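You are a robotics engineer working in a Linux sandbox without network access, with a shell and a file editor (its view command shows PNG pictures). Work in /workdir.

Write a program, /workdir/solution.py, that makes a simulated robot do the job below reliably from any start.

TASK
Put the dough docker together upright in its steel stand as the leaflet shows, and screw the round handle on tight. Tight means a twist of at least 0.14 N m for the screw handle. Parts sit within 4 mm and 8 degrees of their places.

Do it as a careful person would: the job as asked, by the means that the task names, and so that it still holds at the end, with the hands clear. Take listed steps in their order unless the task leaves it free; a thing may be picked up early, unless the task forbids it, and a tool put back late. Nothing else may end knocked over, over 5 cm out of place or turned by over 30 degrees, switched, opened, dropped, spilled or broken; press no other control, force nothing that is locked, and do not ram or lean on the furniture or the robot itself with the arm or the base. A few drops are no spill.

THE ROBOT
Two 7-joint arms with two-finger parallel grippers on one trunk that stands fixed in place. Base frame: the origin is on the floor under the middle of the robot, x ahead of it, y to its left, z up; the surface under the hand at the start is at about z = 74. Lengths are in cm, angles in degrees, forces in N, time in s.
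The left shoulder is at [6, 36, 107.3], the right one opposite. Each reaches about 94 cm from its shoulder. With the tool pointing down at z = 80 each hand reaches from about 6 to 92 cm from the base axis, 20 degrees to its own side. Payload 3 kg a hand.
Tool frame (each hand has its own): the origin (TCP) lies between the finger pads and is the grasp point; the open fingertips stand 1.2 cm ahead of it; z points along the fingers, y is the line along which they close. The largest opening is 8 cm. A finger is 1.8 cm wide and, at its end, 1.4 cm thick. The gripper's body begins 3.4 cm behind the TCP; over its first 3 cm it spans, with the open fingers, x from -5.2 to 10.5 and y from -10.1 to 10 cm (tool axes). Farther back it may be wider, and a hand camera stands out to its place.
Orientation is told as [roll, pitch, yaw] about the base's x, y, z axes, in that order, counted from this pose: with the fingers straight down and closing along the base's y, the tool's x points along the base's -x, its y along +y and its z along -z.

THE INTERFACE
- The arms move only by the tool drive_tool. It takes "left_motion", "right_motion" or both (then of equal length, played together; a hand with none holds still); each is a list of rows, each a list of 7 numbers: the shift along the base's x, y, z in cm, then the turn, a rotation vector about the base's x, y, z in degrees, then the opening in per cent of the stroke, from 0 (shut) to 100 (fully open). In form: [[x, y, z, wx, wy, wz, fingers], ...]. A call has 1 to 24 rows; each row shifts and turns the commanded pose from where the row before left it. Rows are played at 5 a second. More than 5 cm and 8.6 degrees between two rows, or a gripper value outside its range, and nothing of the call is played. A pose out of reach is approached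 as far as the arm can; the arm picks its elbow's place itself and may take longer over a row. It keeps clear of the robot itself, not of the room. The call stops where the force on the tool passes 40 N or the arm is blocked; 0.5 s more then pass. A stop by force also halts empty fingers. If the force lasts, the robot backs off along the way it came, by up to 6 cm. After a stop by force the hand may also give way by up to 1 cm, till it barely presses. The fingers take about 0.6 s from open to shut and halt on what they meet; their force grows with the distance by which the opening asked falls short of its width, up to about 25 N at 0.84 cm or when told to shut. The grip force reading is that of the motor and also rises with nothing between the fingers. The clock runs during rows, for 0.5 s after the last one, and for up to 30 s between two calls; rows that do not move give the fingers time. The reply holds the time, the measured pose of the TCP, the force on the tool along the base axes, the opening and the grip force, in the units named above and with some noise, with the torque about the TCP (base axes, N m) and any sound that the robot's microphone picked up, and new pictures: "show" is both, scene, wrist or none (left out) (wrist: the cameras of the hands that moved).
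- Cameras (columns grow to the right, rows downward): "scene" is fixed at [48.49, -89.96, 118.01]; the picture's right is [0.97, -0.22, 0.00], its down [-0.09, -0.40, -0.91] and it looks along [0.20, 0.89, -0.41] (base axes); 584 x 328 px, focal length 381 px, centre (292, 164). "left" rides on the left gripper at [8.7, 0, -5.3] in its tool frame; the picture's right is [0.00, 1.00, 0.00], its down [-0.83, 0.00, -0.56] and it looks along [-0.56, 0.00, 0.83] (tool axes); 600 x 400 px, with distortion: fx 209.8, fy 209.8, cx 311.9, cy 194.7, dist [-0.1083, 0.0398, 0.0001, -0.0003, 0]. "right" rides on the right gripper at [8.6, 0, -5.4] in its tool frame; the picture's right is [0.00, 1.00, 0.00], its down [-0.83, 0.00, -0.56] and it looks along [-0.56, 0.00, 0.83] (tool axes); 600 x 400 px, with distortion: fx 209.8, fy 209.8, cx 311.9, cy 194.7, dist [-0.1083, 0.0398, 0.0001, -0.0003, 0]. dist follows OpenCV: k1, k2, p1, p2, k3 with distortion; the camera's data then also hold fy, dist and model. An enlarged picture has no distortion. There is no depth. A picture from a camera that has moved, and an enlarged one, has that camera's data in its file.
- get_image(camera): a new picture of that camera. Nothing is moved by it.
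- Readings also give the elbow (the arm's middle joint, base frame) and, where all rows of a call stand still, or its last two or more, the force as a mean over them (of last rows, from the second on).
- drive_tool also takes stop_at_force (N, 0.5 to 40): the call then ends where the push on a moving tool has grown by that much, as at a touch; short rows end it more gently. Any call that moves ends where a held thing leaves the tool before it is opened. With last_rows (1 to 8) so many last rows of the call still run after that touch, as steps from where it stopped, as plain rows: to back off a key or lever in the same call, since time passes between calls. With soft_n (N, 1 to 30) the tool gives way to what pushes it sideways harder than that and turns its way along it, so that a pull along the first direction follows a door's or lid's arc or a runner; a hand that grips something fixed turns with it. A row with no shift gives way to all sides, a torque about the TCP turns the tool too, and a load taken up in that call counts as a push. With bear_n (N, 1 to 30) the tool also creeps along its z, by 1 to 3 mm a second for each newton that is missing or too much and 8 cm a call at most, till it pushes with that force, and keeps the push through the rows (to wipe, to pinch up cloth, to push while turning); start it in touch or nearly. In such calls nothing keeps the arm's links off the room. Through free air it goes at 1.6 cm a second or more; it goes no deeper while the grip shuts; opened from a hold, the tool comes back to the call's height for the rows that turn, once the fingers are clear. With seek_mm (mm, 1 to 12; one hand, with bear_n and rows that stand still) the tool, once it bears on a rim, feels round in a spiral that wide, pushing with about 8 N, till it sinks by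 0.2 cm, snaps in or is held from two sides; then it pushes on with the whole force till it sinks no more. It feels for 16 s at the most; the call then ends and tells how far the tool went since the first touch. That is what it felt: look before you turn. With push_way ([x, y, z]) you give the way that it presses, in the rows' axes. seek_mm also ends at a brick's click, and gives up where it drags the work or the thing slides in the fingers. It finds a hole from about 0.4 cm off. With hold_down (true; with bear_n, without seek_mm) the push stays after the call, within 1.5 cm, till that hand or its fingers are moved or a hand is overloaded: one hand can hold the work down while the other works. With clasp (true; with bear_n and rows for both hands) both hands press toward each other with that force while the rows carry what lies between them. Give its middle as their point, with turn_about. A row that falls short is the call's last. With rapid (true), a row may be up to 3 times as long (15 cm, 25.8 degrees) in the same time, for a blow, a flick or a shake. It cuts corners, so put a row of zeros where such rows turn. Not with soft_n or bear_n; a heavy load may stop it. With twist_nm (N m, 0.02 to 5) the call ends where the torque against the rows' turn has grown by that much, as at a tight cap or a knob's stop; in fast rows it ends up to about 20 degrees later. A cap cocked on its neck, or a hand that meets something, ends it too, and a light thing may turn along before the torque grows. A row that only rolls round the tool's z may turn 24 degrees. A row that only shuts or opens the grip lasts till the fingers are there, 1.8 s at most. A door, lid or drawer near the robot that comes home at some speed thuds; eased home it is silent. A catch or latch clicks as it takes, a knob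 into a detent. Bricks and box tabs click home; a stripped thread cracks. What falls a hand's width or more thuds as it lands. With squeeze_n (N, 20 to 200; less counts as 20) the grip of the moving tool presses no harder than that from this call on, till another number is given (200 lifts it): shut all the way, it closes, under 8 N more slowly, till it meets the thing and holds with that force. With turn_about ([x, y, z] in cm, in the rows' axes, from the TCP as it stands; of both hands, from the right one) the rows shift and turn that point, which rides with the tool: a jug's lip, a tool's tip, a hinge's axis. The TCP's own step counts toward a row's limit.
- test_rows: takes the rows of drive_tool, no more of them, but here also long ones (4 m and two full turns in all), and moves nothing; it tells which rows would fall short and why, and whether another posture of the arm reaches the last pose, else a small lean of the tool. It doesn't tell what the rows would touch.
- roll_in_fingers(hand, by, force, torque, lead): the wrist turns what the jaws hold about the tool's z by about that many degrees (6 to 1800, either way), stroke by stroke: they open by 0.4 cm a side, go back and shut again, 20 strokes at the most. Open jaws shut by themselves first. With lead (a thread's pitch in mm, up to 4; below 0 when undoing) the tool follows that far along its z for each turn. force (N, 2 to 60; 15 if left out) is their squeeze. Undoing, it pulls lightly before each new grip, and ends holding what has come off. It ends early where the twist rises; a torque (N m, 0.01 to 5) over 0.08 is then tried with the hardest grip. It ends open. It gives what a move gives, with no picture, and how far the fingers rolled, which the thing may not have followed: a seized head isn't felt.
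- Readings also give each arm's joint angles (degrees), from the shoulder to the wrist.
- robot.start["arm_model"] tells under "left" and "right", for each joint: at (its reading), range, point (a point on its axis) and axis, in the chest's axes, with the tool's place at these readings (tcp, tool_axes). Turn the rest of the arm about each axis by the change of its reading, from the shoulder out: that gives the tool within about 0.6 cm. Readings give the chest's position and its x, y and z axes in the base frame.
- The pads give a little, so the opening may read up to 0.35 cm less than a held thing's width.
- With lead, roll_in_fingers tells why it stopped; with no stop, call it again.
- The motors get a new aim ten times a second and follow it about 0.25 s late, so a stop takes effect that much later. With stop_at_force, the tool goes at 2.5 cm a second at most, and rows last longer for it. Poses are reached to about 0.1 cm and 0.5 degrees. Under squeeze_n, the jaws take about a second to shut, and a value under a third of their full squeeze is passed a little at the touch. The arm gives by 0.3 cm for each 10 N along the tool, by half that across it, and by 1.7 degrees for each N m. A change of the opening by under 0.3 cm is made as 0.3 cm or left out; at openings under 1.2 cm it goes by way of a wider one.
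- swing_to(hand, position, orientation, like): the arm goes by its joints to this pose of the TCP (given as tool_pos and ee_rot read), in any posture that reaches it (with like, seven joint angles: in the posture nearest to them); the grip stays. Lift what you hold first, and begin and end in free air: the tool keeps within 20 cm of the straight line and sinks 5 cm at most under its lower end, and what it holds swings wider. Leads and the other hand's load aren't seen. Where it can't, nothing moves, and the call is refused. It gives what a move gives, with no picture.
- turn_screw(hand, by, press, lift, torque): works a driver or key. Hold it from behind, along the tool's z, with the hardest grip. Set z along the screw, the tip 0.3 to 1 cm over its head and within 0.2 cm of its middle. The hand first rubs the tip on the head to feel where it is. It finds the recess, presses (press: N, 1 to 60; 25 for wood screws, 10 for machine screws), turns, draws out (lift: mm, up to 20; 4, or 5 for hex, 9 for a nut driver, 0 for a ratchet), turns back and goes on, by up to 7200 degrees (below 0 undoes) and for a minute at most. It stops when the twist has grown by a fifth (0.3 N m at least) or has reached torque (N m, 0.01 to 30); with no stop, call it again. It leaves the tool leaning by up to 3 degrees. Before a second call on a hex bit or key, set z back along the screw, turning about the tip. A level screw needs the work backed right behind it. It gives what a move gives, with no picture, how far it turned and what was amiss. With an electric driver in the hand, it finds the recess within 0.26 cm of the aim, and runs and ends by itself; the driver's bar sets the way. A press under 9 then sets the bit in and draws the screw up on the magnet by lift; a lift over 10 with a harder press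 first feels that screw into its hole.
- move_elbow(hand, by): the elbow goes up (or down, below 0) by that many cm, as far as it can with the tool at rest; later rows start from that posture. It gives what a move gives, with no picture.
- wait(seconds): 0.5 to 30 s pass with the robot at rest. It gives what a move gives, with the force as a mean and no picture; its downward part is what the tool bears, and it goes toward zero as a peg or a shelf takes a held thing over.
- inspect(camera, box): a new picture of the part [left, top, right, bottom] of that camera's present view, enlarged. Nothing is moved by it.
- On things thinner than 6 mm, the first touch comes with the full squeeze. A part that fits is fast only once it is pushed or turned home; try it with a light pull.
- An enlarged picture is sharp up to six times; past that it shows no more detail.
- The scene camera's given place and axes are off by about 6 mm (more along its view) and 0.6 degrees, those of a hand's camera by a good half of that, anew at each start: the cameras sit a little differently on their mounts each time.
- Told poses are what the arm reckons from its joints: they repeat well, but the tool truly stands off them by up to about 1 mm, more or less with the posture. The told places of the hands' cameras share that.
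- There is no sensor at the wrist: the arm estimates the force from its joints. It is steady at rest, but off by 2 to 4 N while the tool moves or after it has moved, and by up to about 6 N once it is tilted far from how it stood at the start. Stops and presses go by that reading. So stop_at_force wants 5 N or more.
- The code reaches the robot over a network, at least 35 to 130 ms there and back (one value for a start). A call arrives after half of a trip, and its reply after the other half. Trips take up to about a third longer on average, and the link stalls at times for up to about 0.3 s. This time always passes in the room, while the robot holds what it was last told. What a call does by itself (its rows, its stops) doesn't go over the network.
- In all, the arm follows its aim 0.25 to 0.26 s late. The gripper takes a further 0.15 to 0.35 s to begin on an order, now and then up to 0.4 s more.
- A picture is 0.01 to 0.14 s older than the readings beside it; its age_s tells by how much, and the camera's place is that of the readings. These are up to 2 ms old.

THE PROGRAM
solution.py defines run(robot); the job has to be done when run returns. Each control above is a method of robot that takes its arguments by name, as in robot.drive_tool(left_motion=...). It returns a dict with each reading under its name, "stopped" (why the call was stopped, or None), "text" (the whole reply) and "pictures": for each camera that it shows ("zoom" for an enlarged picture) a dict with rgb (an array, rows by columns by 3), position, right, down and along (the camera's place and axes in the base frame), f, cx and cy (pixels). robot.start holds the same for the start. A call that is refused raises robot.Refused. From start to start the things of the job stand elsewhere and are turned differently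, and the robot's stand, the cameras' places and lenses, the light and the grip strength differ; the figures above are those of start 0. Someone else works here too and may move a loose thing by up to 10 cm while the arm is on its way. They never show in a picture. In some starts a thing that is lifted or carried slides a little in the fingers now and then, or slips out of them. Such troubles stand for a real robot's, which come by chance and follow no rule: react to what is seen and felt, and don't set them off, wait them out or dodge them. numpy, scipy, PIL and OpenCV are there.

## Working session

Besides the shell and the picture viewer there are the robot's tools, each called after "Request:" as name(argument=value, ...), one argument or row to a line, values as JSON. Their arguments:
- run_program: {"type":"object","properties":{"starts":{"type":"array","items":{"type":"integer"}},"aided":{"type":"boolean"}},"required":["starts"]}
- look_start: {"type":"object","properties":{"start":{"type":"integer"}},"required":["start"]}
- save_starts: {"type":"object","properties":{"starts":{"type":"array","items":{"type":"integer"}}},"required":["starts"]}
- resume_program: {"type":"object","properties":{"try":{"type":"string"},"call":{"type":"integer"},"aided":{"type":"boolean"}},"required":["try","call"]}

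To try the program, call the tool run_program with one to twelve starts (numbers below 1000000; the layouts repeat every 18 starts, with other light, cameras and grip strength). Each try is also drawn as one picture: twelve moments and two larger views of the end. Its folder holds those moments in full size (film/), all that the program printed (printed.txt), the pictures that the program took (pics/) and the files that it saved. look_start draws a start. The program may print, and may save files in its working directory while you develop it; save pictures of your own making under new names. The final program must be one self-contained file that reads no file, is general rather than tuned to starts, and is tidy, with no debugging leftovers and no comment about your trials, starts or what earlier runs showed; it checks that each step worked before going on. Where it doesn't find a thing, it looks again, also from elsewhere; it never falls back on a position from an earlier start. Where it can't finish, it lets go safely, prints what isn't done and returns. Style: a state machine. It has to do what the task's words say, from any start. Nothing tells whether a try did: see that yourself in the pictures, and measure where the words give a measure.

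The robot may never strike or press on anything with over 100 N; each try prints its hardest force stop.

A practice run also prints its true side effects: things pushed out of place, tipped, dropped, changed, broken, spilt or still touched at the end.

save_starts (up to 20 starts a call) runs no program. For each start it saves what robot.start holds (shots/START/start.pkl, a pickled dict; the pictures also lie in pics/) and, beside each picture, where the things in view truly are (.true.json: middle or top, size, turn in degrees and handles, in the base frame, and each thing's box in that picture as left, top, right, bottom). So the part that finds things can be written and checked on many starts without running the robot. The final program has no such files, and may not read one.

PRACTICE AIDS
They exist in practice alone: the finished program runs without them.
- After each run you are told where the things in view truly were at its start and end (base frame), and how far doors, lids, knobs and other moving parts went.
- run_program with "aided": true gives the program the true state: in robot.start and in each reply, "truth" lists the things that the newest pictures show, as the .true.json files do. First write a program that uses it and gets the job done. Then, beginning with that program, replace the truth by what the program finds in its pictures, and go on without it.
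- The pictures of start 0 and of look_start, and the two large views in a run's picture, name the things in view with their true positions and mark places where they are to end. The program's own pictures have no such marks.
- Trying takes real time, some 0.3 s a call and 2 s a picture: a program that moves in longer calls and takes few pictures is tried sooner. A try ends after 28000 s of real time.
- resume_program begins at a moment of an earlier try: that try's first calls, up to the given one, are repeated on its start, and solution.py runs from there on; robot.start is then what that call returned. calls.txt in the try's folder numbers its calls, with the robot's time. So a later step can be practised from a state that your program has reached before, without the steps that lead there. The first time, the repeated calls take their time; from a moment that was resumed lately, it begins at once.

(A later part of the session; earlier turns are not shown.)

```bash
cd /workdir && cat dev/p6_job.py
```

```text
# ---------------------------------------------------------------- the job

LOOK_HEIGHT = 99.0  # of the TCP: the open fingers pass over the axle's tip
SURVEYS = [((42, 36), (66, 36), (66, 10), (46, 12)), ((36, 48), (58, 54), (70, 24), (56, 2), (38, 18))]
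GOOD_FIT = 0.4
HOVER = 0.4  # of a part over its place, before it is lowered
PROBES = [(0, 0), (0.16, 0), (-0.16, 0), (0.08, 0.14), (-0.08, -0.14), (-0.08, 0.14), (0.08, -0.14), (0.32, 0), (-0.32, 0)]
TWIST = 0.25  # N m, with a margin over the 0.14 that is asked
HANDLE_GRIP = 2.6  # over its middle, when it is turned
PITCH = 1.25  # mm, of the axle's thread
SETBACKS_A_STEP, PICKS_A_STEP = 9, 12


class Job:
    """The state machine: each state is a method that returns the next one."""

    def __init__(self, robot):
        self.robot = robot
        self.arms = [Arm(robot, side) for side in ("left", "right")]
        self.scene = Scene(self.arms)
        self.arm = self.part = self.grasp = self.stroke = None
        self.retry = self.calibrate  # the state that follows a setback
        self.surveys = self.setbacks = self.picks = 0
        self.tight = False  # whether the handle has borne the twist

    def run(self, state):
        while state:
            try:
                state = state()
            except (Setback, self.robot.Refused) as setback:
                print(f"Setback: {setback}.")
                self.setbacks += 1
                state = self.recover if self.setbacks <= SETBACKS_A_STEP else self.give_up

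    @property
    def kind(self):
        """The sort of part that is due."""
        return ORDER[len(self.scene.built)]

    # ---- shared moves

    def travel(self, arm, goal, without=()):
        """Take an arm to a pose by a clear way, with the other arm at its home."""
        for other in self.arms:
            if other is not arm and apart(other.aim, other.home) > 1:
                other.go(*self.scene.route(other, other.home))
                other.raise_elbow()
        arm.go(*self.scene.route(arm, goal, without))
        arm.raise_elbow()

    def two_views(self, arm, points, attitude, height, margin, without, used=()):
        views = []
        for pose in self.scene.vantages(arm, points, attitude, height, without, used):
            self.travel(arm, pose)
            views.append(arm.look(points, margin))
        return views

    def measure_part(self, part):
        """Fit a loose part in two enlarged views, and from elsewhere if need be; forget it if it isn't there."""
        kind, used = part.kind, []
        arm = min(self.arms, key=lambda arm: apart(arm.shoulder, part.middle))
        attitude = [0, 0, heading(part.middle - arm.shoulder)]
        standing = kind is AXLE and part.place[2, 2] > 0.9
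        points = part.points if standing else part.middle + circle(max(kind.radius, kind.high - kind.mark[2]), 0)
        while len(used) < 4:
            views = self.two_views(arm, points, attitude, LOOK_HEIGHT, 1.8, [part], used)
            if not views:
                break
            place, score = (fit_part(part.shape, views, [part.place], (0.5, 0.5, 0.1, 1, 1, 0.5), 1.3) if standing
                            else fit_resting(kind, views, np.r_[part.middle[:2], self.scene.floor(part.middle[None])]))
            if score > GOOD_FIT:
                part.place, part.views = place, views
                part.place = self.scene.settle(part, views)[0]
                return
            used += views
        self.scene.loose.remove(part)

    def measure_in_hand(self, arm):
        """Correct the place of the held part, which may have slid in the fingers; False if it can't be made out."""
        held = arm.held
        far = held.kind.points[:, 2] < (-10 if held.kind is AXLE else np.inf)
        for _ in range(3):
            view = arm.look(carry(arm.tool, held.points[far]), 0.7, past_held=False)
            place, score = fit_held(held, view.seen_from(view.tool))
            if score < GOOD_FIT:
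                return False
            moved, held.place = np.linalg.norm(place[:3, 3] - held.place[:3, 3]), place
            if moved < 0.7:
                break
        return True

    def probe(self, arm, start, offset, depth):
        """Lower the held part from a little off the start, by depth or until it is stopped; gives how far it sank."""
        across = tool_axes(start)[:, 1]
        over = shifted(start, np.dot(offset, [np.cross(across, Z), across]))
        if not np.allclose(arm.aim, over):
            arm.go(shifted(arm.aim, Z * (over[2] - arm.aim[2])), over, within=0.04, step=1.2)
        arm.drive(shifted(over, -Z * depth), stop_at_force=7)
        return start[2] - arm.pose[2]

    def enter(self, arm, start, depth, least):
        """Probe round the start until the held part no longer lands on the rim; gives how far it sank."""
        for offset in PROBES:
            if (sunk := self.probe(arm, start, offset, depth)) > least:
                return sunk
        raise Setback(f"the {self.kind.name} does not find its way in")

    def feed(self, arm, depth, least):
        """Lower the held part by depth or until it is stopped; where that is too soon, feel for the way on."""
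        start = arm.aim
        sunk = self.enter(arm, start, depth, HOVER + 0.3)
        for _ in range(2):
            if sunk < least:
                arm.call("drive_tool", **{f"{arm.side}_motion": [[0] * 7] * 3}, bear_n=5, seek_mm=3, push_way=[0, 0, -1])
                arm.aim = arm.pose
                arm.drive(shifted(arm.aim, Z * (start[2] - depth - arm.aim[2])), stop_at_force=7)
                sunk = start[2] - arm.pose[2]
        if sunk < least:
            raise Setback(f"the {self.kind.name} caught {sunk - HOVER:.1f} cm down its way")

    def put_down(self, arm):
        """Put the held part on a free place of the table."""
        kind = arm.held.kind
        for _ in range(2):
            cost, pose, place = self.scene.plan_set_down(arm, kind, arm.held.place)
            if np.isinf(cost):
                raise Setback(f"there is no place to put the {kind.name} down")
            self.travel(arm, shifted(pose, Z * 2.5))
            before = arm.held.place
            self.measure_in_hand(arm)
            if angle(before[:3, 2], arm.held.place[:3, 2]) < 8:
                break
        pose = pose_near(place @ inverse(arm.held.place), pose)
        arm.go(shifted(pose, Z * 1.2), within=0.1, step=1.5)
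        arm.drive(shifted(pose, -Z * 0.1), stop_at_force=6)
        arm.release(min(kind.width + 2, STROKE))
        self.scene.loose.insert(0, Thing(kind, place))
        self.rise(arm, 6)

    def rise(self, arm, by):
        arm.go(shifted(arm.aim, Z * by), step=2.5)

    # ---- states

    def calibrate(self):
        for arm in self.arms:
            for x, y in SURVEYS[0]:
                self.travel(arm, shifted(arm.home, [x - 42, (y - 36) * arm.outward, 0]))
                if arm.calibrate():
                    break
            else:
                raise Setback(f"the {arm.side} camera can't make out its own fingers")
        self.retry = self.survey
        return self.survey

    def survey(self):
        """Look over the whole table and note where everything is."""
        scene, views = self.scene, []
        spots = SURVEYS[self.setbacks > 1 and self.surveys % 2]
        self.surveys += 1
        for arm in self.arms:
            own = []
            for x, y in spots:
                self.travel(arm, np.r_[x, y * arm.outward, arm.home[2:]])
                own.append(arm.look())
            arm.tone = wood_tone(own)
            for view in own:
                view.tone = arm.tone
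            views += own
        scene.update(views)
        return self.measure

    def measure(self):
        """Look closely at each part that has only been sighted, and see that none is missing."""
        scene, self.retry = self.scene, self.survey
        while sighted := scene.weed():
            self.measure_part(sighted[0])
        if scene.newest and scene.lacking(self.kind, scene.loose):
            return self.verify
        scene.newest = None
        missing = sorted({kind.name for kind in ORDER if scene.lacking(kind, scene.loose) > 0})
        if missing and self.setbacks < 2:
            raise Setback(f"not in sight: {', '.join(missing)}")
        return self.choose

    def choose(self):
        """Settle on the next part, or on one that is in its way, and on how to take it."""
        scene, self.retry = self.scene, self.survey
        if len(scene.built) == len(ORDER):
            return self.finish
        if self.picks == PICKS_A_STEP:
            return self.give_up
        if self.arm and self.arm.held:
            return self.aim
        due = [part for part in scene.near(scene.stand, np.inf) if part.kind is self.kind]
        for part in due:
            self.part, self.grasp = part, scene.plan_pick(part)
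            for other in scene.near(part, 16) if self.grasp.cost > EASY + 5 else ():
                if scene.plan_pick(part, [other]).cost < self.grasp.cost - 3 and (aside := scene.plan_pick(other)).arm:
                    print(f"The {other.kind.name} is in the way of the {part.kind.name} and is taken first.")
                    self.part, self.grasp = other, aside
                    break
            if self.grasp.arm and (self.grasp.cost < EASY or self.picks % 4 != 3):
                return self.pick
        for part in due:
            self.stroke = scene.plan_push(part)
            if self.stroke:
                self.part = part
                return self.push
        if due and self.grasp.arm:
            return self.pick
        raise Setback(f"no {self.kind.name} is in sight and within reach")

    def push(self):
        """Push a part that leaves the hand no room to where it can be gripped."""
        (arm, first, last), part = self.stroke, self.part
        self.arm, self.picks = arm, self.picks + 1
        print(f"The {part.kind.name} lies cramped and is pushed into the open.")
        arm.set_gap(0)
        self.travel(arm, shifted(first, Z * 5))
        arm.go(shifted(first, Z * 3), within=0.08)
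        part.views = []
        if not arm.drive(first, stop_at_force=10):
            raise Setback(f"the fingers met something beside the {part.kind.name}")
        arm.drive(last, stop_at_force=10)
        part.place = frame((arm.pose - first)[:3] * [1, 1, 0]) @ part.place
        self.rise(arm, 6)
        arm.asked_gap = STROKE
        return self.measure

    def pick(self):
        """Take a last close look at the part, grip it and lift it."""
        part, kind = self.part, self.part.kind
        _, arm, held, planned, gap = self.grasp
        self.arm, arm.asked_gap = arm, gap
        self.picks += 1
        closing = tool_axes(planned)[:, 1]
        upward = unit(Z - closing[2] * closing) * max(4.2, part.points[:, 2].max() - planned[2] + 2.4)
        self.travel(arm, shifted(planned, upward))
        points = part.points
        near = arm.look(points[np.linalg.norm(points - planned[:3], axis=1) < 8], 1.0)
        place, score = self.scene.settle(part, part.views + [near], search=0.4)
        pose = pose_near(place @ inverse(held), planned)
        if score < GOOD_FIT or np.linalg.norm((pose - planned)[:3]) > 0.6 or np.abs(pose - planned)[3:].max() > 12:
            part.views = []
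            raise Setback(f"the {kind.name} is not where it was")
        part.place = place
        arm.go(shifted(pose, upward * 0.6), within=0.08)
        if not arm.drive(pose, stop_at_force=10) and np.linalg.norm(arm.pose[:3] - pose[:3]) > 0.3:
            part.views = []
            raise Setback(f"the fingers met something on their way to the {kind.name}")
        self.scene.loose.remove(part)
        held = inverse(arm.tool) @ place
        arm.set_gap(0)
        if not -0.55 < arm.gap - kind.width < 0.3:
            raise Setback(f"the fingers closed to {arm.gap:.1f} cm on the {kind.name}")
        held[1, 3] -= carry(held, Z * kind.grips[0])[1]
        arm.held = Thing(kind, held)
        arm.go(shifted(arm.aim, Z * 4.5), step=1.2)
        return self.aim

    def aim(self):
        """Bring the part right over its place, measuring both with the same camera."""
        arm, scene, kind = self.arm, self.scene, self.arm.held.kind
        cost, yaw, planned = scene.plan_mount(arm, kind, arm.held.place)
        if np.isinf(cost):
            return self.set_down
        target = scene.stand if kind is AXLE else scene.built[0]
        marks = carry(target.place, circle(1.5, STAND.high, 8) if kind is AXLE else AXLE.solids[0].points[::4])
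        hanging = np.vstack([arm.load(), CAMERA])
        hang = (hanging[:, 3] - hanging[:, :3] @ tool_axes(planned)[2]).max()
        views = self.two_views(arm, marks, planned[3:], marks[:, 2].max() + hang + 3, 1.6, [target])
        if not self.measure_in_hand(arm):
            raise Setback(f"the {kind.name} can't be made out in the fingers")
        mouth = scene.find_mouth(views)
        cost, yaw, planned = scene.plan_mount(arm, kind, arm.held.place)
        if np.isinf(cost):
            return self.set_down
        over = pose_near(level(mouth + Z * (HOVER - kind.low), yaw) @ inverse(arm.held.place), planned)
        self.retry, scene.newest = self.verify, Thing(kind, scene.seat(kind))
        self.travel(arm, shifted(over, Z * 2), without=[scene.newest])
        arm.go(over, within=0.04, step=1.2)
        return self.lower

    def lower(self):
        """Lower the axle into its socket, or another part over the thread, and let go."""
        arm, kind = self.arm, self.kind
        above = carry(arm.tool, arm.held.place[:3, 3])[2] - self.scene.seat(kind)[2, 3]
        if kind is AXLE:
            self.feed(arm, above + 0.2, above - 0.4)
        elif kind is HANDLE:
            # Beside its bore the handle lands on the tip; over the thread it sinks half a centimetre farther.
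            start = arm.aim
            on_tip = max(self.probe(arm, start, (0, 0.75), above), HOVER - 0.2)
            if self.enter(arm, start, above, on_tip + 0.28) > on_tip + 0.9:
                raise Setback("the handle did not meet the thread")
        else:
            headroom = (arm.held.place[2, 3] + PALM_BACK) / -arm.held.place[2, 2] - 0.45
            self.feed(arm, min(above - 0.15, HOVER - kind.low + min(headroom, 4.0)), THREAD + 0.75)
        arm.release()
        self.rise(arm, 5.5)
        return self.screw if kind is HANDLE else self.verify

    def screw(self):
        """Take the handle from above and start its thread under a light push."""
        grip = carry(self.scene.seat(HANDLE), Z * HANDLE_GRIP)
        self.arm = arm = min(self.arms, key=lambda arm: apart(arm.shoulder, grip))
        self.retry, self.tight, arm.asked_gap = self.verify, False, STROKE
        pose = np.r_[grip, 0, 0, heading(grip - arm.shoulder) + 45]
        self.travel(arm, shifted(pose, Z * 4.5))
        arm.go(pose, within=0.08, step=1.5)
        arm.set_gap(0)
        if abs(arm.gap - HANDLE.width) > 0.4:
            raise Setback(f"the fingers closed to {arm.gap:.1f} cm on the handle")
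        arm.call("drive_tool", **{f"{arm.side}_motion": [[0, 0, 0, 0, 0, -15, 0]] * 6}, bear_n=5, twist_nm=TWIST)
        arm.aim = arm.pose
        arm.release()
        return self.tighten

    def tighten(self):
        """Roll the handle down its thread until the twist is reached twice running."""
        arm, felt = self.arm, False
        for _ in range(7):
            arm.go(np.r_[carry(self.scene.seat(HANDLE), Z * HANDLE_GRIP), 0, 0, arm.aim[5]], within=0.08, step=1.2)
            reply = arm.call("roll_in_fingers", hand=arm.side, by=900, force=20, torque=TWIST, lead=PITCH)
            arm.aim = arm.pose
            arm.release()  # all the way, since the handle may cling to a pad
            before, felt = felt, "torque asked for" in (reply["stopped"] or "")
            if before and felt and reply["fingers rolled"] < 120:
                self.tight = True
                self.rise(arm, 6)
                return self.verify
        raise Setback("the handle does not get tight")

    def verify(self):
        """See that the part sits in its place."""
        arm, scene, kind = self.arm, self.scene, self.kind
        part, self.retry = Thing(kind, scene.seat(kind)), self.survey
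        arm.asked_gap = STROKE
        attitude, height = [0, 0, heading(part.middle - arm.shoulder)], max(LOOK_HEIGHT, part.points[:, 2].max() + 4)
        guesses = [part.place @ level((0, 0, 0), a) for a in ((0, 10, 20) if kind is PIN_WHEEL else (0,))]
        guesses += [frame(Z * up) @ part.place for up in (0.5, 1.0) if kind is HANDLE]
        spread, used = (0.1, 0.1, 0.2, 1, 1, 0.5 if kind is AXLE else 4), []
        for quick in (True, False, False)[kind in (AXLE, HANDLE):]:
            views = ([arm.look(part.points)] if quick else
                     self.two_views(arm, part.points, attitude, height, 1.0, [scene.newest, *scene.built], used))
            used += views
            place, score = fit_part(part.shape, views, guesses, spread, search=0.3) if views else (None, 0)
            if score > GOOD_FIT and abs(place[2, 3] - part.place[2, 3]) < 0.35 and (self.tight or kind is not HANDLE):
                break
            if score > GOOD_FIT and kind is HANDLE:
                self.retry = self.screw
                raise Setback("the handle is not screwed home")
        else:
            raise Setback(f"the {kind.name} is not in its place")
        if kind is AXLE:
            part.place = place
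        scene.built.append(part)
        scene.newest, self.setbacks, self.picks = None, 0, 0
        print(f"Step {len(scene.built)}: the {kind.name} is in place.")
        return self.choose

    def set_down(self):
        """Put the part down so that it can be taken in a better way or by the other arm."""
        self.put_down(self.arm)
        return self.measure

    def recover(self):
        """Back out, and go on from what is now the case."""
        for arm in self.arms:
            if arm.held is None and arm.asked_gap < arm.gap + 0.3 < STROKE:
                arm.release(arm.gap + 1.0)
            if arm.aim[2] < arm.home[2] - 1:
                arm.drive(shifted(arm.aim, Z * 5), step=2.5)
                arm.aim = arm.pose
            if arm.held is None:
                arm.asked_gap = STROKE
        if self.arm and self.arm.held:
            self.retry, self.scene.newest = self.survey, None
            return (self.set_down, self.aim, self.survey)[self.setbacks % 3]
        return self.retry

    def give_up(self):
        """Let go safely and tell what is left."""
        for arm in self.arms:
            for step in (self.recover, lambda: arm.held and self.put_down(arm)):
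                with contextlib.suppress(Setback, self.robot.Refused):
                    step()
        return self.finish

    def finish(self):
        """Take the hands away and tell how far the job got."""
        for arm in self.arms:
            with contextlib.suppress(Setback, self.robot.Refused):
                arm.go(*self.scene.route(arm, arm.home))
        left = [kind.name for kind in ORDER[len(self.scene.built):]]
        print(f"Not done: {', '.join(left)}." if left else "Done: the docker is together and its handle is tight.")


def run(robot):
    job = Job(robot)
    job.run(job.calibrate)
```

```bash
cd /workdir && cat dev/hd.py && python3 dev/hd.py 0 2>&1 | tail -60; cat dev/harness.py; cat dev/s_axle.py; cat dev/s_drop.py; cat dev/s_handle.py; ls
```

```text
import pickle,sys,glob,re,os
import numpy as np
np.set_printoptions(precision=1,suppress=True,linewidth=220)
for run in sorted(sum((glob.glob(f'/workdir/runs/{a}*') for a in sys.argv[1:]),[])):
    if not os.path.exists(f'{run}/log.txt'): continue
    L=open(f'{run}/log.txt').read().split('\n'); d=None
    for k,l in enumerate(L):
        m=re.match(r'\[(\d+) t\d+\] SETBACK the handle slipped',l)
        if not m: continue
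        d=d or pickle.load(open(f'{run}/rec.pkl','rb')); i=int(m[1])
        if i>len(d['rec']): continue
        forced='DROPPED' in L[k-1]+L[k-2]
        r=d['rec'][i-1]; side='left' if 'left_motion' in r[1] else 'right'
        tr=[(round(x[2]['time']-r[2]['time'],1),t['centre'],t['tilt']) for x in d['rec'][i-1:i+8] if isinstance(x[2],dict) and 'time' in x[2] for t in x[2].get('truth',[]) if t['name']=='screw handle']
        out=[];
        for t in tr:
            if not out or np.linalg.norm(np.subtract(t[1],out[-1][1]))>.2: out.append(t)
        print(run[-11:],'forced' if forced else 'NATURAL',r[2][side+'_tool_pos'],r[2][side+'_ee_rot'],out)
016_start37 NATURAL [48.06, -0.26, 94.99] [-0.3, 0.0, -151.5] [(0.0, [50.2, 0.6, 75.8], 97), (0.9, [49.6, 0.7, 75.2], 90)]
016_start42 NATURAL [52.02, 3.87, 84.02] [-0.3, -0.2, 49.6] [(0.0, [52.0, 4.0, 77.5], 0)]
016_start42 NATURAL [52.03, 4.0, 83.55] [0.1, 0.0, 35.6] [(0.0, [51.9, 4.3, 77.5], 1)]
016_start48 NATURAL [58.28, 6.24, 82.25] [-2.8, 69.6, 57.5] [(0.0, [58.1, 6.1, 76.7], 90)]
016_start48 NATURAL [58.5, 6.33, 81.13] [0.2, -37.4, -104.4] [(0.0, [58.4, 7.6, 76.6], 90)]
021_start54 NATURAL [53.42, -3.3, 79.79] [-1.6, -20.7, 134.5] [(0.0, [52.0, -1.9, 75.2], 90)]
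021_start62 NATURAL [70.02, -45.16, 85.95] [-0.3, 11.8, -22.7] [(0.0, [67.8, -48.4, 75.2], 90), (1.0, [71.0, -62.7, 75.2], 90), (2.2, [75.3, -88.1, 1.9], 101), (4.3, [89.8, -91.3, 1.2], 90)]
021_start64 NATURAL [64.7, -41.79, 81.34] [-1.2, -20.6, 144.5] [(0.0, [63.1, -41.7, 76.4], 91), (1.1, [59.4, -56.3, 75.2], 90), (2.3, [58.3, -72.2, 60.1], 118), (6.6, [9.4, -95.6, 1.2], 90)]
023_start54 NATURAL [61.32, -15.42, 94.65] [-16.1, -20.5, -20.6] [(0.0, [65.0, -20.9, 76.7], 78), (1.0, [68.5, -18.0, 75.2], 91)]
023_start60 NATURAL [73.88, -37.8, 81.35] [-0.2, 20.5, 27.3] [(0.0, [76.3, -37.9, 76.4], 87), (1.3, [81.1, -58.0, 75.2], 90), (2.5, [87.6, -53.2, 6.3], 90), (4.9, [94.7, -53.8, 6.2], 90)]


# ================= development harness (never in the final file) =================
import pickle as _pk, time as _tm, os as _os, copy as _cp, traceback as _tb
np.set_printoptions(precision=2, suppress=True, linewidth=200)
_REC = []; _FITS = []; _STATE = {'n': 0, 'time': 0, 'pics': 0}
def say(*a):
    with open('log.txt', 'a') as f: print(f"[{_STATE['n']} t{_STATE['time']:.0f}]", *a, file=f)
class _Proxy:
    def __init__(s, r): s._r = r; s.start = r.start; s.Refused = r.Refused
    def __getattr__(s, name):
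        def call(**kw):
            try: r = getattr(s._r, name)(**kw)
            except s._r.Refused as e:
                say('   REFUSED', name, e); _REC.append((name, kw, e)); _STATE['n'] += 1; raise
            _STATE['n'] += 1; _STATE['time'] = r.get('time', _STATE['time']); _REC.append((name, kw, r))
            if r.get('pictures'): _STATE['pics'] += 1
            if r.get('pictures'): r = dict(r); _REC[-1] = (name, kw, r)
            ex = [l for l in r['text'].split('\n') if l and not l.startswith(('left_', 'right_', 'chest', 'time')) and 'joints allow' not in l and 'stops so far' not in l]
            if name not in ('inspect', 'get_image'):
                h = kw.get('hand') or ('left' if 'left_motion' in kw else 'right')
                opt = {k: v for k, v in kw.items() if not k.endswith('motion')}
                if ex or r['stopped'] or set(opt) - {'stop_at_force'}:
                    say('   ', name, h, opt, 'pos', r.get(h + '_tool_pos'), r.get(h + '_ee_rot'), 'F', r.get(h + '_force'), 'T', r.get(h + '_ft_torque'), 'gap', r.get(h + '_finger_gap'), '|', r['stopped'], ex)
            return r
        return call
def _desc(f): return f"{f[:3,3]} axis {f[:3,2]} tilt {angle(f[:3,2],Z):.1f} yaw {heading(f[:,0]):.1f}"
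_fp = fit_part
def fit_part(shape, views, guesses, *a, **k):
    t = _tm.time(); r = _fp(shape, views, guesses, *a, **k); kind = next((q for q in _KINDS if q.shape is shape), AXLE)
    if _FITS and _FITS[-1][1] == [v.idx for v in views] and abs(_FITS[-1][3] - r[1]) < .015: return r
    _FITS.append((kind.name, [v.idx for v in views], r[0], r[1]))
    say(f'  fit#{len(_FITS)-1}', kind.name, [v.idx for v in views], _desc(r[0]), f'score {r[1]:.2f} ({_tm.time()-t:.1f}s)'); return r
_look = Arm.look
_VIEWS = {}
def _look2(s, *a, **k):
    v = _look(s, *a, **k); v.idx = len(_REC) - 1; _VIEWS[v.idx] = dict(camera=v.camera, tool=v.tool, tone=v.tone, hidden=np.packbits(v.hidden), side=s.side, gap=s.gap); return v
Arm.look = _look2
_cal = Arm.calibrate
def _cal2(s):
    r = _cal(s); say('  calib', s.side, s.correction[:3, 3], turn_vector(s.correction[:3, :3]), f'score {r:.2f}'); return r
Arm.calibrate = _cal2
_fit = fit; _LAST = []
def fit(sights, *a, **k):
    r = _fit(sights, *a, **k); _LAST.append((sights, r)); del _LAST[:-40]; return r
_mih = Job.measure_in_hand
def _mih2(s, arm):
    b = arm.held.place; del _LAST[:]
    try: return _mih(s, arm)
    finally:
        sc = [r[1] for _, r in _LAST]; v = _LAST[-1][0][0][0]; p = arm.held.place
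        _FITS.append((arm.held.kind.name, [v.idx], v.tool @ p, max(sc), v.tool @ b))
        say(f'  inhand#{len(_FITS)-1}', arm.held.kind.name, [v.idx], p[:3, 3], 'moved', p[:3, 3] - b[:3, 3], turn_vector(p[:3, :3] @ b[:3, :3].T), 'scores', np.array(sc)[1::2], 'gap', arm.gap)
Job.measure_in_hand = _mih2
_pr = Job.probe
def _pr2(s, arm, start, offset, depth):
    r = _pr(s, arm, start, offset, depth); say('  probe', arm.held.kind.name, offset, f'sunk {r:.2f} of {depth:.2f}'); return r
Job.probe = _pr2
_fm = Scene.find_mouth
def _fm2(s, views):
    del _LAST[:]
    try: return _fm(s, views)
    finally:
        if _LAST:
            p, sc = max((r for _, r in _LAST), key=lambda r: r[1]); _FITS.append(('tip' if s.built else 'socket', [v.idx for v in views], p, sc))
            say(f'  mouth#{len(_FITS)-1}', [v.idx for v in views], _desc(p), f'score {sc:.2f}')
Scene.find_mouth = _fm2
_up = Scene.update
def _up2(s, views):
    try: _up(s, views)
    finally:
        say('  views', [v.idx for v in views], 'tones', np.array([a.tone for a in s.arms]).ravel())
        say('  fixtures', '; '.join(f"{t.kind.name} {t.place[:2,3]} {heading(t.place[:,1])-90:.1f} {getattr(t,'score',0):.2f}" for t in s.fixtures))
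        say('  loose', '; '.join(f"{t.kind.name} {t.middle[:2]}" for t in s.loose))
Scene.update = _up2
_pp = Scene.plan_pick
def _pp2(s, part, *a):
    t = _tm.time(); r = _pp(s, part, *a)
    say('  plan', part.kind.name, r.arm and f'{r.arm.side} {r.pose} held {r.held[:3, 3]} tau {angle(-Z, r.held[:3, 2]):.0f} gap {r.gap:.1f} cost {r.cost:.1f}', f'without {[o.kind.name for w in a for o in w]} ({_tm.time()-t:.1f}s)'); return r
Scene.plan_pick = _pp2
def _snapshot(job):
    memo = {id(job.robot): None}
    for a in job.arms: memo[id(a.readings)] = None; memo[id(a.lens)] = {k: (v if k != 'rgb' else np.zeros((400, 600, 0))) for k, v in a.lens.items()}
    things = job.scene.loose + ([job.part] if job.part else [])
    for t in things:
        for v in t.views: v.maps = {}
    job = _cp.copy(job); job.grasp = job.stroke = None; job.retry = job.retry.__func__
    for k in _KINDS: memo[id(k)] = k.name
    j = _cp.deepcopy(job, memo)
    def plain(o):
        if isinstance(o, (Job, Arm, Scene, Thing, View)):
            if id(o) not in seen:
                seen[id(o)] = d = {'__c': type(o).__name__}; d.update({k: plain(v) for k, v in o.__dict__.items()})
                if 'logs' in d: d['logs'] = d['logs'].astype(np.float16)
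            return seen[id(o)]
        if isinstance(o, Grasp): return None
        if isinstance(o, (list, tuple)): return type(o)(plain(v) for v in o)
        if callable(o): return o.__name__
        return o
    seen = {}
    return plain(j)
_KINDS = [GUIDE, SPACER, PIN_WHEEL, HANDLE, AXLE, STAND, LEAFLET, AXLE_BOARD, PIN_BOARD]
def _restore(d, robot, readings):
    seen = {}
    def make(o):
        if isinstance(o, dict) and '__c' in o:
            if id(o) not in seen:
                seen[id(o)] = x = object.__new__(globals()[o['__c']]); x.__dict__.update({k: make(v) for k, v in o.items() if k != '__c'})
                if isinstance(x, Thing): x.kind = next(k for k in _KINDS if k.name == x.kind)
                if isinstance(x, View): x.logs = x.logs.astype(np.float32)
                if isinstance(x, (Arm, Job)): x.robot = robot
                if isinstance(x, Arm): x.readings = dict(readings)
            return seen[id(o)]
        if isinstance(o, (list, tuple)): return type(o)(make(v) for v in o)
        return o
    j = make(d); j.retry = getattr(j, j.retry); return j
def _wrap_state(name):
    f = getattr(Job, name)
    def g(s):
        say('STATE', name, len(s.scene.built))
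        if name in ('choose', 'aim', 'screw', 'recover', 'set_down') and SAVE:
            _pk.dump((name, _snapshot(s), {k: v for k, v in s.arms[0].readings.items() if k != 'pictures'}), open(f"ck_{_STATE['n']:04d}.pkl", 'wb'))
        if STOP_AT and STOP_AT(s, name): return None
        try: return f(s)
        except Setback as e: say('SETBACK', e); raise
    g.__name__ = name; setattr(Job, name, g)
for _n in 'calibrate survey measure choose push pick aim lower verify set_down screw tighten inspect recover give_up finish'.split():
    if hasattr(Job, _n): _wrap_state(_n)
DROP = None  # function(job, kind, rng) -> None | ('rows', n) | ('disc', r)
_D = {'held': None, 'plan': None, 'job': None, 'rng': None}
_call = Arm.call
def _call2(s, control, **kw):
    job = _D['job']
    if DROP and job and control == 'drive_tool' and s.held is not None and 'bear_n' not in kw:
        if _D['held'] is not s.held: _D.update(held=s.held, plan=DROP(job, s.held.kind, _D['rng']), rows=0)
        key = f'{s.side}_motion'; rows = kw[key]; plan = _D['plan']
        if plan:
            at = carry(s.tool, s.held.place[:3, 3]) + np.cumsum(np.array(rows)[:, :3], 0)
            r = apart(at, job.scene.stand.middle)
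            hit = np.flatnonzero(_D['rows'] + np.arange(len(rows)) >= plan[1]) if plan[0] == 'rows' else np.flatnonzero((r < 9) & (at[:, 2] > 94))
            _D['rows'] += len(rows)
            if len(hit):
                k = hit[0]; wide = min(100, (s.held.kind.width + 0.8) * 12.5)
                if plan[0] == 'rows':
                    _call(s, control, **{key: (rows[:k] + [row[:6] + [wide] for row in (rows[k:] + [[0] * 7] * 3)[:3]])[:24]})
                else:
                    _call(s, control, **{key: rows[:k + 1]})
                    here = carry(s.tool, s.held.place[:3, 3]); mid = job.scene.stand.middle
                    to = mid + unit((here - mid) * [1, 1, 0]) * plan[1] - here
                    _call(s, control, **{key: [[to[0] / 3, to[1] / 3, 0, 0, 0, 0, 0]] * 3})
                    _call(s, control, **{key: [[0] * 6 + [wide]] * 3})
                say('DROPPED', s.held.kind.name, plan, s.pose); _D['plan'] = None
                reply = _call(s, control, **{key: [[0] * 7]}); reply['stopped'] = s.readings['stopped'] = 'dropped'
                return reply
    return _call(s, control, **kw)
Arm.call = _call2
SAVE = True; STOP_AT = None; RESUME = None; SCRIPT = None
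def run(robot):
    proxy = _Proxy(robot)
    try:
        if RESUME:
            name, d, _ = _pk.load(open(RESUME, 'rb')); _STATE['n'] = int(RESUME[-8:-4]); job = _restore(d, proxy, robot.start)
            (SCRIPT or (lambda j: j.run(getattr(j, name))))(job)
        else:
            job = Job(proxy); _D.update(job=job, rng=np.random.default_rng(int(abs(robot.start['left_tool_pos'][0] * 1e3 + robot.start['right_tool_pos'][1] * 1e5)))); (SCRIPT or (lambda j: j.run(j.calibrate)))(job)
    except Exception:
        say(_tb.format_exc()); print(_tb.format_exc()[-700:])
    finally:
        _pk.dump(dict(start=robot.start, rec=[(n, k, r if isinstance(r, dict) else str(r)) for n, k, r in _REC], fits=_FITS, views=_VIEWS), open('rec.pkl', 'wb'))
def DROP(job, kind, rng):
    if job.picks > 1 or job.setbacks: return None
    return ('rows', rng.integers(6, 24))
STOP_AT = lambda job, name: name == 'choose' and len(job.scene.built) == 1
def DROP(job, kind, rng):
    if job.picks > 1 or job.setbacks: return None
    u = rng.random()
    if kind is AXLE: return ('rows', rng.integers(12, 30)) if u < .7 else None
    return ('disc', rng.uniform(4, 6)) if u < .25 else ('rows', rng.integers(6, 36)) if u < .4 else None
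def _skip(job, name):
    s = job.scene
    if name == 'choose' and len(s.built) == 1:
        for k in ORDER[1:10]: s.built.append(Thing(k, s.seat(k)))
    return False
STOP_AT = _skip
Scene.lacking = (lambda f: lambda s, kind, found: f(s, kind, found) if kind in (AXLE, HANDLE) else ORDER.count(kind) - sum(p.kind is kind for p in found))(Scene.lacking)
_v = Job.verify
def _stop_after_screw(job, name):
    _skip(job, name)
    return name == 'tighten' and QUICK
QUICK = False
STOP_AT = _stop_after_screw
build.py
dev
dev_bak_1100
dev_bak_1330
dev_bak_1430
dev_bak_1600
lg.sh
mont.py
pics
runs
shots
solution.py
start0
```

View /workdir/start0/pics/000_scene.png

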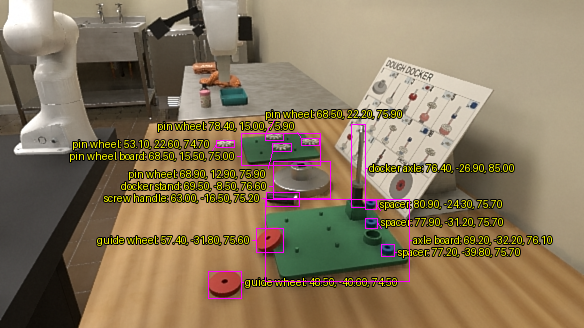

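```bash
cd /workdir && cat dev/tr.py lg.sh; for r in 021_start62 021_start64 023_start60; do echo $r; grep -n "SETBACK the handle slipped" -B8 runs/$r/log.txt | cut -c1-260; done
```

```text
# tr.py run from to names...  calls with truth
import pickle,numpy as np,sys
R=pickle.load(open(f'/workdir/runs/{sys.argv[1]}/rec.pkl','rb')); names=sys.argv[4:] or ['axle','handle']
off=0
for i,(n,k,r) in enumerate(R['rec']):
    if not(int(sys.argv[2])<=i+1<=int(sys.argv[3])) or not isinstance(r,dict) or 'time' not in r: continue
    h=k.get('hand') or ('left' if 'left_motion' in k else 'right'); mot=k.get(h+'_motion')
    T=[f"{t['name'].split()[-1 if 'docker' in t['name'] or 'screw' in t['name'] else 0]} {t['centre']} t{t['tilt']} y{t['yaw']:.0f}" for t in r.get('truth',[]) if any(m in t['name'] and 'board' not in t['name'] for m in names)]
    print(i+1,n[:5],h[0],r['time'],r[h+'_tool_pos'],r[h+'_ee_rot'],'gap',r[h+'_finger_gap'],'F',r[h+'_force'],'' if mot is None else (len(mot),np.round(np.sum(mot,0)[:6],1).tolist(),round(mot[-1][6])),(r['stopped'] or '')[:60],r.get('fingers rolled',''),'|',' ; '.join(T), *[l for l in r['text'].split('\n') if 'heard' in l])
#!/bin/bash
# lg.sh run [from] [to]  compact log
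f=$( (ls -d runs/$1 2>/dev/null || ls -d runs/$1*) | head -1)/log.txt
grep -vE "None \['stops so far[^']*'\]$" $f | grep -vE 'STATE (choose|aim|lower|verify|pick)' | awk -v a=${2:-0} -v b=${3:-99999} '{n=substr($1,2)+0} n>=a && n<=b' | sed -e 's/  */ /g' | cut -c1-${W:-190}
021_start62
163-[338 t427]   fit#55 guide wheel [337] [64.58 -8.6  92.55] axis [-0.    0.01  1.  ] tilt 0.5 yaw 0.2 score 0.93 (0.1s)
164-[338 t427] STATE choose 10
165-[338 t427]   plan handle right [ 58.89 -33.65  77.36   0.   -30.38 117.84] held [ 0.47 -0.    0.8 ] tau 60 gap 4.2 cost 5.8 without [] (7.2s)
166-[338 t427] STATE pick 10
167-[341 t438]   fit#56 handle [81, 83, 340] [ 58.89 -33.64  76.44] axis [ 0.47 -0.88 -0.01] tilt 90.4 yaw 30.7 score 0.73 (0.1s)
168-[346 t446] STATE aim 10
169-[346 t446] STATE set_down 10
170-[347 t450]     drive_tool right {} pos [70.02, -45.16, 85.95] [-0.3, 11.8, -22.7] F [0.7, 0.2, 0.8] T [-0.1, 0.25, -0.01] gap 0.0 | stopped in row 22 (right hand): the held thing left the tool; the commanded pose is now the measured one ['stopped in row 22
171:[347 t450] SETBACK the handle slipped out of the fingers
021_start64
215-[414 t625] STATE verify 9
216-[415 t625]   fit#64 guide wheel [414] [64.53 -8.47 92.53] axis [-0.01 -0.01  1.  ] tilt 0.8 yaw 0.3 score 0.87 (0.0s)
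217-[415 t625] STATE choose 10
218-[415 t625]   plan handle right [ 64.79 -41.82  76.89  -0.   -20.6  143.92] held [-1.61  0.    1.12] tau 70 gap 4.2 cost 4.7 without [] (4.5s)
219-[415 t625] STATE pick 10
220-[417 t634]     move_elbow right {'hand': 'right', 'by': 30} pos [64.76, -41.78, 81.06] [-0.3, -20.6, 144.3] F [-0.3, -1.7, -1.2] T [0.05, -0.17, 0.08] gap 4.2 | None ['right hand out of reach, approached as far as the arm can: row 1']
221-[418 t634]   fit#65 handle [82, 85, 417] [ 63.22 -40.66  76.42] axis [ 0.81 -0.59 -0.01] tilt 90.3 yaw 62.3 score 0.71 (0.1s)
222-[425 t643]     drive_tool right {} pos [64.7, -41.79, 81.34] [-1.2, -20.6, 144.5] F [2.1, -1.0, -3.3] T [-0.08, 0.27, -0.24] gap 0.0 | stopped in row 5 (right hand): the held thing left the tool; the commanded pose is now the measured one ['stopped in row 
223:[425 t643] SETBACK the handle slipped out of the fingers
023_start60
43-[99 t126] STATE verify 0
44-[103 t131]     move_elbow right {'hand': 'right', 'by': 30} pos [66.34, 7.58, 99.06] [0.1, 0.2, 26.7] F [-0.4, -0.1, -0.5] T [0.06, -0.18, 0.05] gap 7.96 | None ['right hand out of reach, approached as far as the arm can: row 1']
45-[104 t131]   fit#24 axle [100, 103] [69.43 -3.45 94.52] axis [0. 0. 1.] tilt 0.2 yaw -0.1 score 0.63 (0.1s)
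46-[104 t131] STATE choose 1
47-[104 t131]   plan handle right [ 74.01 -37.8   76.89  -0.    20.02  27.51] held [-2.52 -0.   -0.39] tau 70 gap 4.2 cost 3.4 without [] (2.1s)
48-[104 t131] STATE pick 10
49-[106 t136]   fit#25 handle [77, 79, 105] [ 76.13 -36.69  76.35] axis [ 0.89  0.46 -0.01] tilt 90.4 yaw -68.6 score 0.68 (0.1s)
50-[112 t144]     drive_tool right {} pos [73.88, -37.8, 81.35] [-0.2, 20.5, 27.3] F [-1.3, 0.0, -1.0] T [0.11, -0.05, -0.01] gap 0.0 | stopped in row 5 (right hand): the held thing left the tool; the commanded pose is now the measured one ['stopped in row 5 (
51:[112 t144] SETBACK the handle slipped out of the fingers
```

```bash
cd /workdir && cat dev/t16.py; cat dev/ck.py; cat dev/rv.py; ls runs | tr '\n' ' '; W=220 ./lg.sh 024_start21 | grep -vE "probe|drive_tool" | tail -50
```

```text
# in-hand estimates against the truth
exec(open('/workdir/dev/rv.py').read().split("if __name__")[0])
import glob
NM={'axle':'docker axle','handle':'screw handle'}
rows={}
for run in sorted(sum((glob.glob(f'/workdir/runs/{a}*') for a in sys.argv[1:]),[])):
    R=rec(run)
    for n,f in enumerate(R['fits']):
        if len(f)<5: continue
        name,(i,),place,score,before=f; T=[t for t in R['rec'][i][2].get('truth',[]) if t['name']==NM.get(name,name)]
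        off=Z*-9.8*(name=='axle'); mid=carry(place,off)
        if not T: continue
        t=min(T,key=lambda t:np.linalg.norm(np.subtract(t['centre'],mid))); tool=R['views'][i]['tool']; tau=angle(-tool[:3,2],place[:3,2])
        e=(mid-t['centre']); e0=carry(before,off)-t['centre']
        rows.setdefault(name,[]).append(np.r_[e@tool[:3,:3],e0@tool[:3,:3]])
        if np.abs(e).max()>.22: print(run[-11:],n,name,f'tau {tau:.0f} score {score:.2f} held',carry(inverse(tool),place[:3,3]).round(2),'err',(e@tool[:3,:3]).round(2),'prior err',(e0@tool[:3,:3]).round(2),'tilt',t['tilt'],round(angle(place[:3,2],Z)))
for k,v in rows.items(): v=np.array(v); print(k,len(v),'median',np.median(v,0).round(2),'std',v.std(0).round(2))
exec(open('/workdir/dev/rv.py').read().split("if __name__")[0])
_KINDS=list(KINDS.values())
_h=open('/workdir/dev/harness.py').read()
exec(_h[_h.index('def _restore'):_h.index('def _wrap_state')].replace("j.retry = getattr(j, j.retry)","j.retry = None; j.scene.__dict__.setdefault('newest',None)"))
def ck(path):
    name,d,readings=pickle.load(open(path if path[0]=='/' else '/workdir/runs/'+path,'rb')); j=_restore(d,None,readings)
    for a in j.arms: a.readings=dict(readings)
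    return j
# usage: rv.py run cols scale  item...   (item: fN = fit N (all its views), N = view index)
exec(open('/workdir/dev/tl.py').read())
KINDS={k.name:k for k in [GUIDE, SPACER, PIN_WHEEL, HANDLE, AXLE, STAND, LEAFLET, AXLE_BOARD, PIN_BOARD]}
SHAPES={**{n:k.shape for n,k in KINDS.items()},'tip':axle_shape(-6),'socket':SOCKET}
def rec(run):
    import glob
    d=run if os.path.isdir(run) else (glob.glob(f'/workdir/runs/{run}')+glob.glob(f'/workdir/runs/{run}*'))[0]
    return pickle.load(open(d+'/rec.pkl','rb'))
def getview(R,i):
    pics=R['rec'][i][2]['pictures']; p=pics.get('zoom') or list(pics.values())[0]
    m=R['views'].get(i); v=View(p,m['tone']) if m else View(p); v.idx=i
    if m: v.camera,v.tool,v.gap,v.side=m['camera'],m['tool'],m['gap'],m['side']; v.hidden=np.unpackbits(m['hidden'])[:v.hidden.size].reshape(v.hidden.shape)
    return v
def label(im,t):
    cv2.putText(im,t,(4,20),cv2.FONT_HERSHEY_SIMPLEX,.7,(0,0,0),4); cv2.putText(im,t,(4,20),cv2.FONT_HERSHEY_SIMPLEX,.7,(255,255,0),1); return im
if __name__=='__main__' and len(sys.argv)>4:
    R=rec(sys.argv[1]); ims=[]
    for it in sys.argv[4:]:
        if it[0] in 'fl':
            f=R['fits'][int(it[1:])]
            for i in (f[1] if it[0]=='f' else f[1][-1:]): ims.append(label(draw(getview(R,i),[(SHAPES[f[0]],f[2])]),f'{it} v{i} {f[3]:.2f}'))
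        else: ims.append(label(draw(getview(R,int(it)),[]),it))
    sheet(ims,int(sys.argv[2]),float(sys.argv[3]))
002_start0 003_start0 004_start1 004_start15 004_start4 005_start4 006_start4 007_start12 008_start4 009_start4 010_start4 011_start1 011_start12 012_start1 012_start12 013_start18 013_start19 013_start20 013_start21 013_start22 013_start23 013_start24 013_start25 013_start26 014_start25 014_start27 014_start28 014_start29 014_start30 014_start31 014_start32 014_start33 014_start34 014_start35 015_start12 016_start36 016_start37 016_start38 016_start39 016_start40 016_start41 016_start42 016_start43 016_start44 016_start45 016_start47 016_start48 017_start45 018_start45 019_start0 020_start46 020_start49 020_start50 020_start51 020_start52 020_start53 021_start54 021_start55 021_start56 021_start57 021_start58 021_start59 021_start60 021_start61 021_start62 021_start63 021_start64 021_start65 022_start54 022_start55 022_start57 022_start58 022_start66 022_start69 023_start54 023_start55 023_start56 023_start57 023_start59 023_start60 023_start61 023_start63 023_start65 023_start69 024_start18 024_start19 024_start21 024_start22 024_start24 024_start26 024_start28 024_start30 [449 t464] STATE measure 0
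[451 t467] move_elbow right {'hand': 'right', 'by': 30} pos [45.41, 3.96, 99.03] [-0.4, 0.1, 36.2] F [-0.1, 0.8, -1.1] T [-0.14, -0.11, -0.04] gap 2.96 | None ['right hand out of reach, approached as far as the arm can: 
[454 t469] fit#32 axle [451, 453] [51.52 -2.41 93.61] axis [-0.01 -0. 1. ] tilt 0.5 yaw 164.5 score 0.58 (0.0s)
[454 t469] plan axle right [51.54 -2.4 90.91 0.06 -0.46 29.59] held [ 0. 0. -2.7] tau 0 gap 2.8 cost 1.0 without [] (1.6s)
[456 t473] move_elbow right {'hand': 'right', 'by': 30} pos [51.53, -2.48, 96.05] [0.0, -0.4, 29.4] F [0.1, 1.9, 0.4] T [-0.13, -0.09, 0.05] gap 2.96 | None ['right hand out of reach, approached as far as the arm can: ro
[457 t473] fit#33 axle [451, 453, 456] [51.52 -2.41 93.6 ] axis [-0.01 -0. 1. ] tilt 0.5 yaw 164.8 score 0.59 (0.1s)
[464 t482] move_elbow right {'hand': 'right', 'by': 30} pos [58.88, 2.35, 98.98] [-0.2, 0.0, 45.4] F [0.0, 0.2, 0.5] T [0.0, -0.01, -0.03] gap 0.97 | None ['right hand out of reach, approached as far as the arm can: row 
[468 t484] inhand#34 axle [467] [ 0.3 -0.05 -2.6 ] moved [ 0.26 -0.05 0.15] [-0.13 -1.21 0.87] scores [0.65 0.68 0.09 0.12 0.67 0.45] gap 0.97
[468 t484] mouth#35 [464, 466] [69.67 -8.26 73.92] axis [0. 0. 1.] tilt 0.0 yaw 0.0 score 0.64
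[507 t520] SETBACK the axle does not find its way in
[507 t520] STATE recover 0
[512 t526] move_elbow right {'hand': 'right', 'by': 30} pos [60.95, 7.89, 99.16] [-0.4, 1.1, 46.0] F [-0.6, -0.9, -1.0] T [0.19, -0.2, 0.19] gap 0.97 | None ['right hand out of reach, approached as far as the arm can: ro
[514 t526] inhand#36 axle [513] [ 0.26 -0.01 -2.65] moved [-0.04 0.04 -0.05] [-0.15 1.29 -2.91] scores [0.64 0.61 0.13 0.19 0.56 0.46] gap 0.97
[514 t526] mouth#37 [509, 512] [69.67 -8.25 73.92] axis [ 0. -0. 1.] tilt 0.0 yaw -0.1 score 0.65
[557 t566] SETBACK the axle does not find its way in
[557 t566] STATE recover 0
[558 t567] STATE survey 0
[567 t577] move_elbow left {'hand': 'left', 'by': 30} pos [46.02, 12.01, 101.99] [0.1, -0.1, 0.1] F [1.4, 1.0, -2.1] T [0.01, 0.09, 0.0] gap 7.96 | None ['left hand out of reach, approached as far as the arm can: row 1']
[577 t586] move_elbow right {'hand': 'right', 'by': 30} pos [46.03, -12.04, 101.98] [0.1, -0.3, 0.2] F [0.1, 0.2, -1.9] T [0.16, -0.02, 0.17] gap 0.97 | None ['right hand out of reach, approached as far as the arm can: r
[578 t586] views [560, 562, 564, 567, 570, 572, 574, 577] tones [ 0.26 -0.4 4.9 0.25 -0.38 4.95]
[578 t586] fixtures stand [69.67 -8.25] -0.1 0.73; leaflet [ 85.53 -10.85] -2.3 0.88; axle board [ 69.14 -33.61] -1.7 0.68; pin wheel board [67.71 17.06] 1.6 0.79
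[578 t586] loose guide wheel [ 59.71 -39.78]; guide wheel [ 79.55 -41.94]; pin wheel [71.32 21.7 ]; pin wheel [65.01 10.29]; pin wheel [64.82 30.72]; pin wheel [79.17 11.49]; spacer [ 71.53 -38.71]; spacer [ 64.53 -34.14
[578 t586] STATE measure 0
[580 t592] move_elbow right {'hand': 'right', 'by': 30} pos [59.24, 2.77, 99.21] [-0.2, -0.5, 43.1] F [-1.4, 0.7, -2.2] T [0.02, -0.17, 0.04] gap 0.97 | None ['right hand out of reach, approached as far as the arm can: r
[584 t594] inhand#38 axle [583] [ 0.31 -0.05 -2.61] moved [ 0.04 -0.04 0.03] [0.07 0.72 2.25] scores [0.66 0.66 0.07 0.13 0.67 0.5 ] gap 0.97
[584 t594] mouth#39 [580, 582] [69.68 -8.25 73.9 ] axis [0. 0. 1.] tilt 0.0 yaw 0.2 score 0.63
[586 t596] move_elbow right {'hand': 'right', 'by': 30} pos [69.91, -7.94, 98.52] [-0.1, -1.0, 45.5] F [-0.6, -0.9, -1.0] T [0.13, -0.17, 0.14] gap 0.97 | None ['right hand out of reach, approached as far as the arm can:
[628 t634] SETBACK the axle does not find its way in
[628 t634] STATE recover 0
[629 t635] STATE set_down 0
[631 t638] move_elbow right {'hand': 'right', 'by': 30} pos [52.39, -1.78, 93.52] [0.0, -0.6, 30.2] F [1.0, 0.0, -1.2] T [0.16, 0.09, 0.21] gap 0.97 | None ['right hand out of reach, approached as far as the arm can: row
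[632 t638] inhand#40 axle [631] [ 0.3 -0.02 -2.56] moved [-0.01 0.03 0.06] [0.1 0.7 1. ] scores [0.58 0.56 0.14 0.12 0.38 0.39] gap 0.97
[636 t642] STATE measure 0
[638 t644] move_elbow right {'hand': 'right', 'by': 30} pos [45.36, 3.93, 99.0] [0.0, 0.0, 36.4] F [0.7, -0.5, -0.2] T [0.06, -0.03, 0.09] gap 2.96 | None ['right hand out of reach, approached as far as the arm can: row 
[641 t647] move_elbow right {'hand': 'right', 'by': 30} pos [60.64, -10.51, 99.01] [0.0, 0.0, 36.4] F [-1.3, 2.0, 0.0] T [-0.11, -0.12, 0.13] gap 2.96 | None ['right hand out of reach, approached as far as the arm can: r
[642 t647] fit#41 axle [638, 641] [51.61 -2.2 93.61] axis [-0.01 -0. 1. ] tilt 0.4 yaw 164.8 score 0.59 (0.1s)
[642 t647] plan axle right [51.62 -2.19 90.91 0.06 -0.43 29.93] held [ 0. 0. -2.7] tau 0 gap 2.8 cost 1.0 without [] (1.7s)
[644 t652] move_elbow right {'hand': 'right', 'by': 30} pos [51.7, -2.25, 96.05] [0.1, -0.5, 29.6] F [-0.1, 0.0, 1.0] T [-0.04, -0.1, 0.22] gap 2.96 | None ['right hand out of reach, approached as far as the arm can: row
[645 t652] fit#42 axle [638, 641, 644] [51.61 -2.22 93.6 ] axis [-0.01 -0. 1. ] tilt 0.4 yaw 165.0 score 0.59 (0.1s)
[652 t661] move_elbow right {'hand': 'right', 'by': 30} pos [58.83, 2.31, 98.93] [-0.3, 0.2, 45.0] F [-1.0, 0.9, -3.0] T [-0.11, -0.21, 0.17] gap 0.97 | None ['right hand out of reach, approached as far as the arm can: r
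[656 t663] inhand#43 axle [655] [ 0.23 -0.08 -2.62] moved [ 0.23 -0.08 0.16] [-0.3 -1.21 0.73] scores [0.66 0.68 0.01 0.15 0.68 0.4 ] gap 0.97
[656 t663] mouth#44 [652, 654] [69.69 -8.27 73.88] axis [0. 0. 1.] tilt 0.0 yaw 0.0 score 0.65
[658 t665] move_elbow right {'hand': 'right', 'by': 30} pos [69.77, -8.14, 98.36] [-0.3, 1.3, 45.8] F [0.7, -0.1, -1.5] T [0.0, 0.04, -0.02] gap 0.97 | None ['right hand out of reach, approached as far as the arm can: ro
[694 t698] SETBACK the axle does not find its way in
[694 t698] STATE give_up 0
[694 t698] STATE recover 0
[695 t699] STATE recover 0
[697 t702] move_elbow right {'hand': 'right', 'by': 30} pos [52.17, -1.86, 93.44] [-0.2, 1.0, 29.8] F [1.0, 1.0, -0.5] T [-0.06, 0.07, 0.19] gap 0.97 | None ['right hand out of reach, approached as far as the arm can: ro
[698 t702] inhand#45 axle [697] [ 0.33 0. -2.57] moved [0.09 0.08 0.05] [-0.03 0.41 1.16] scores [0.56 0.57 0.01 0.11 0.56 0.41] gap 0.97
[703 t707] STATE finish 0
```

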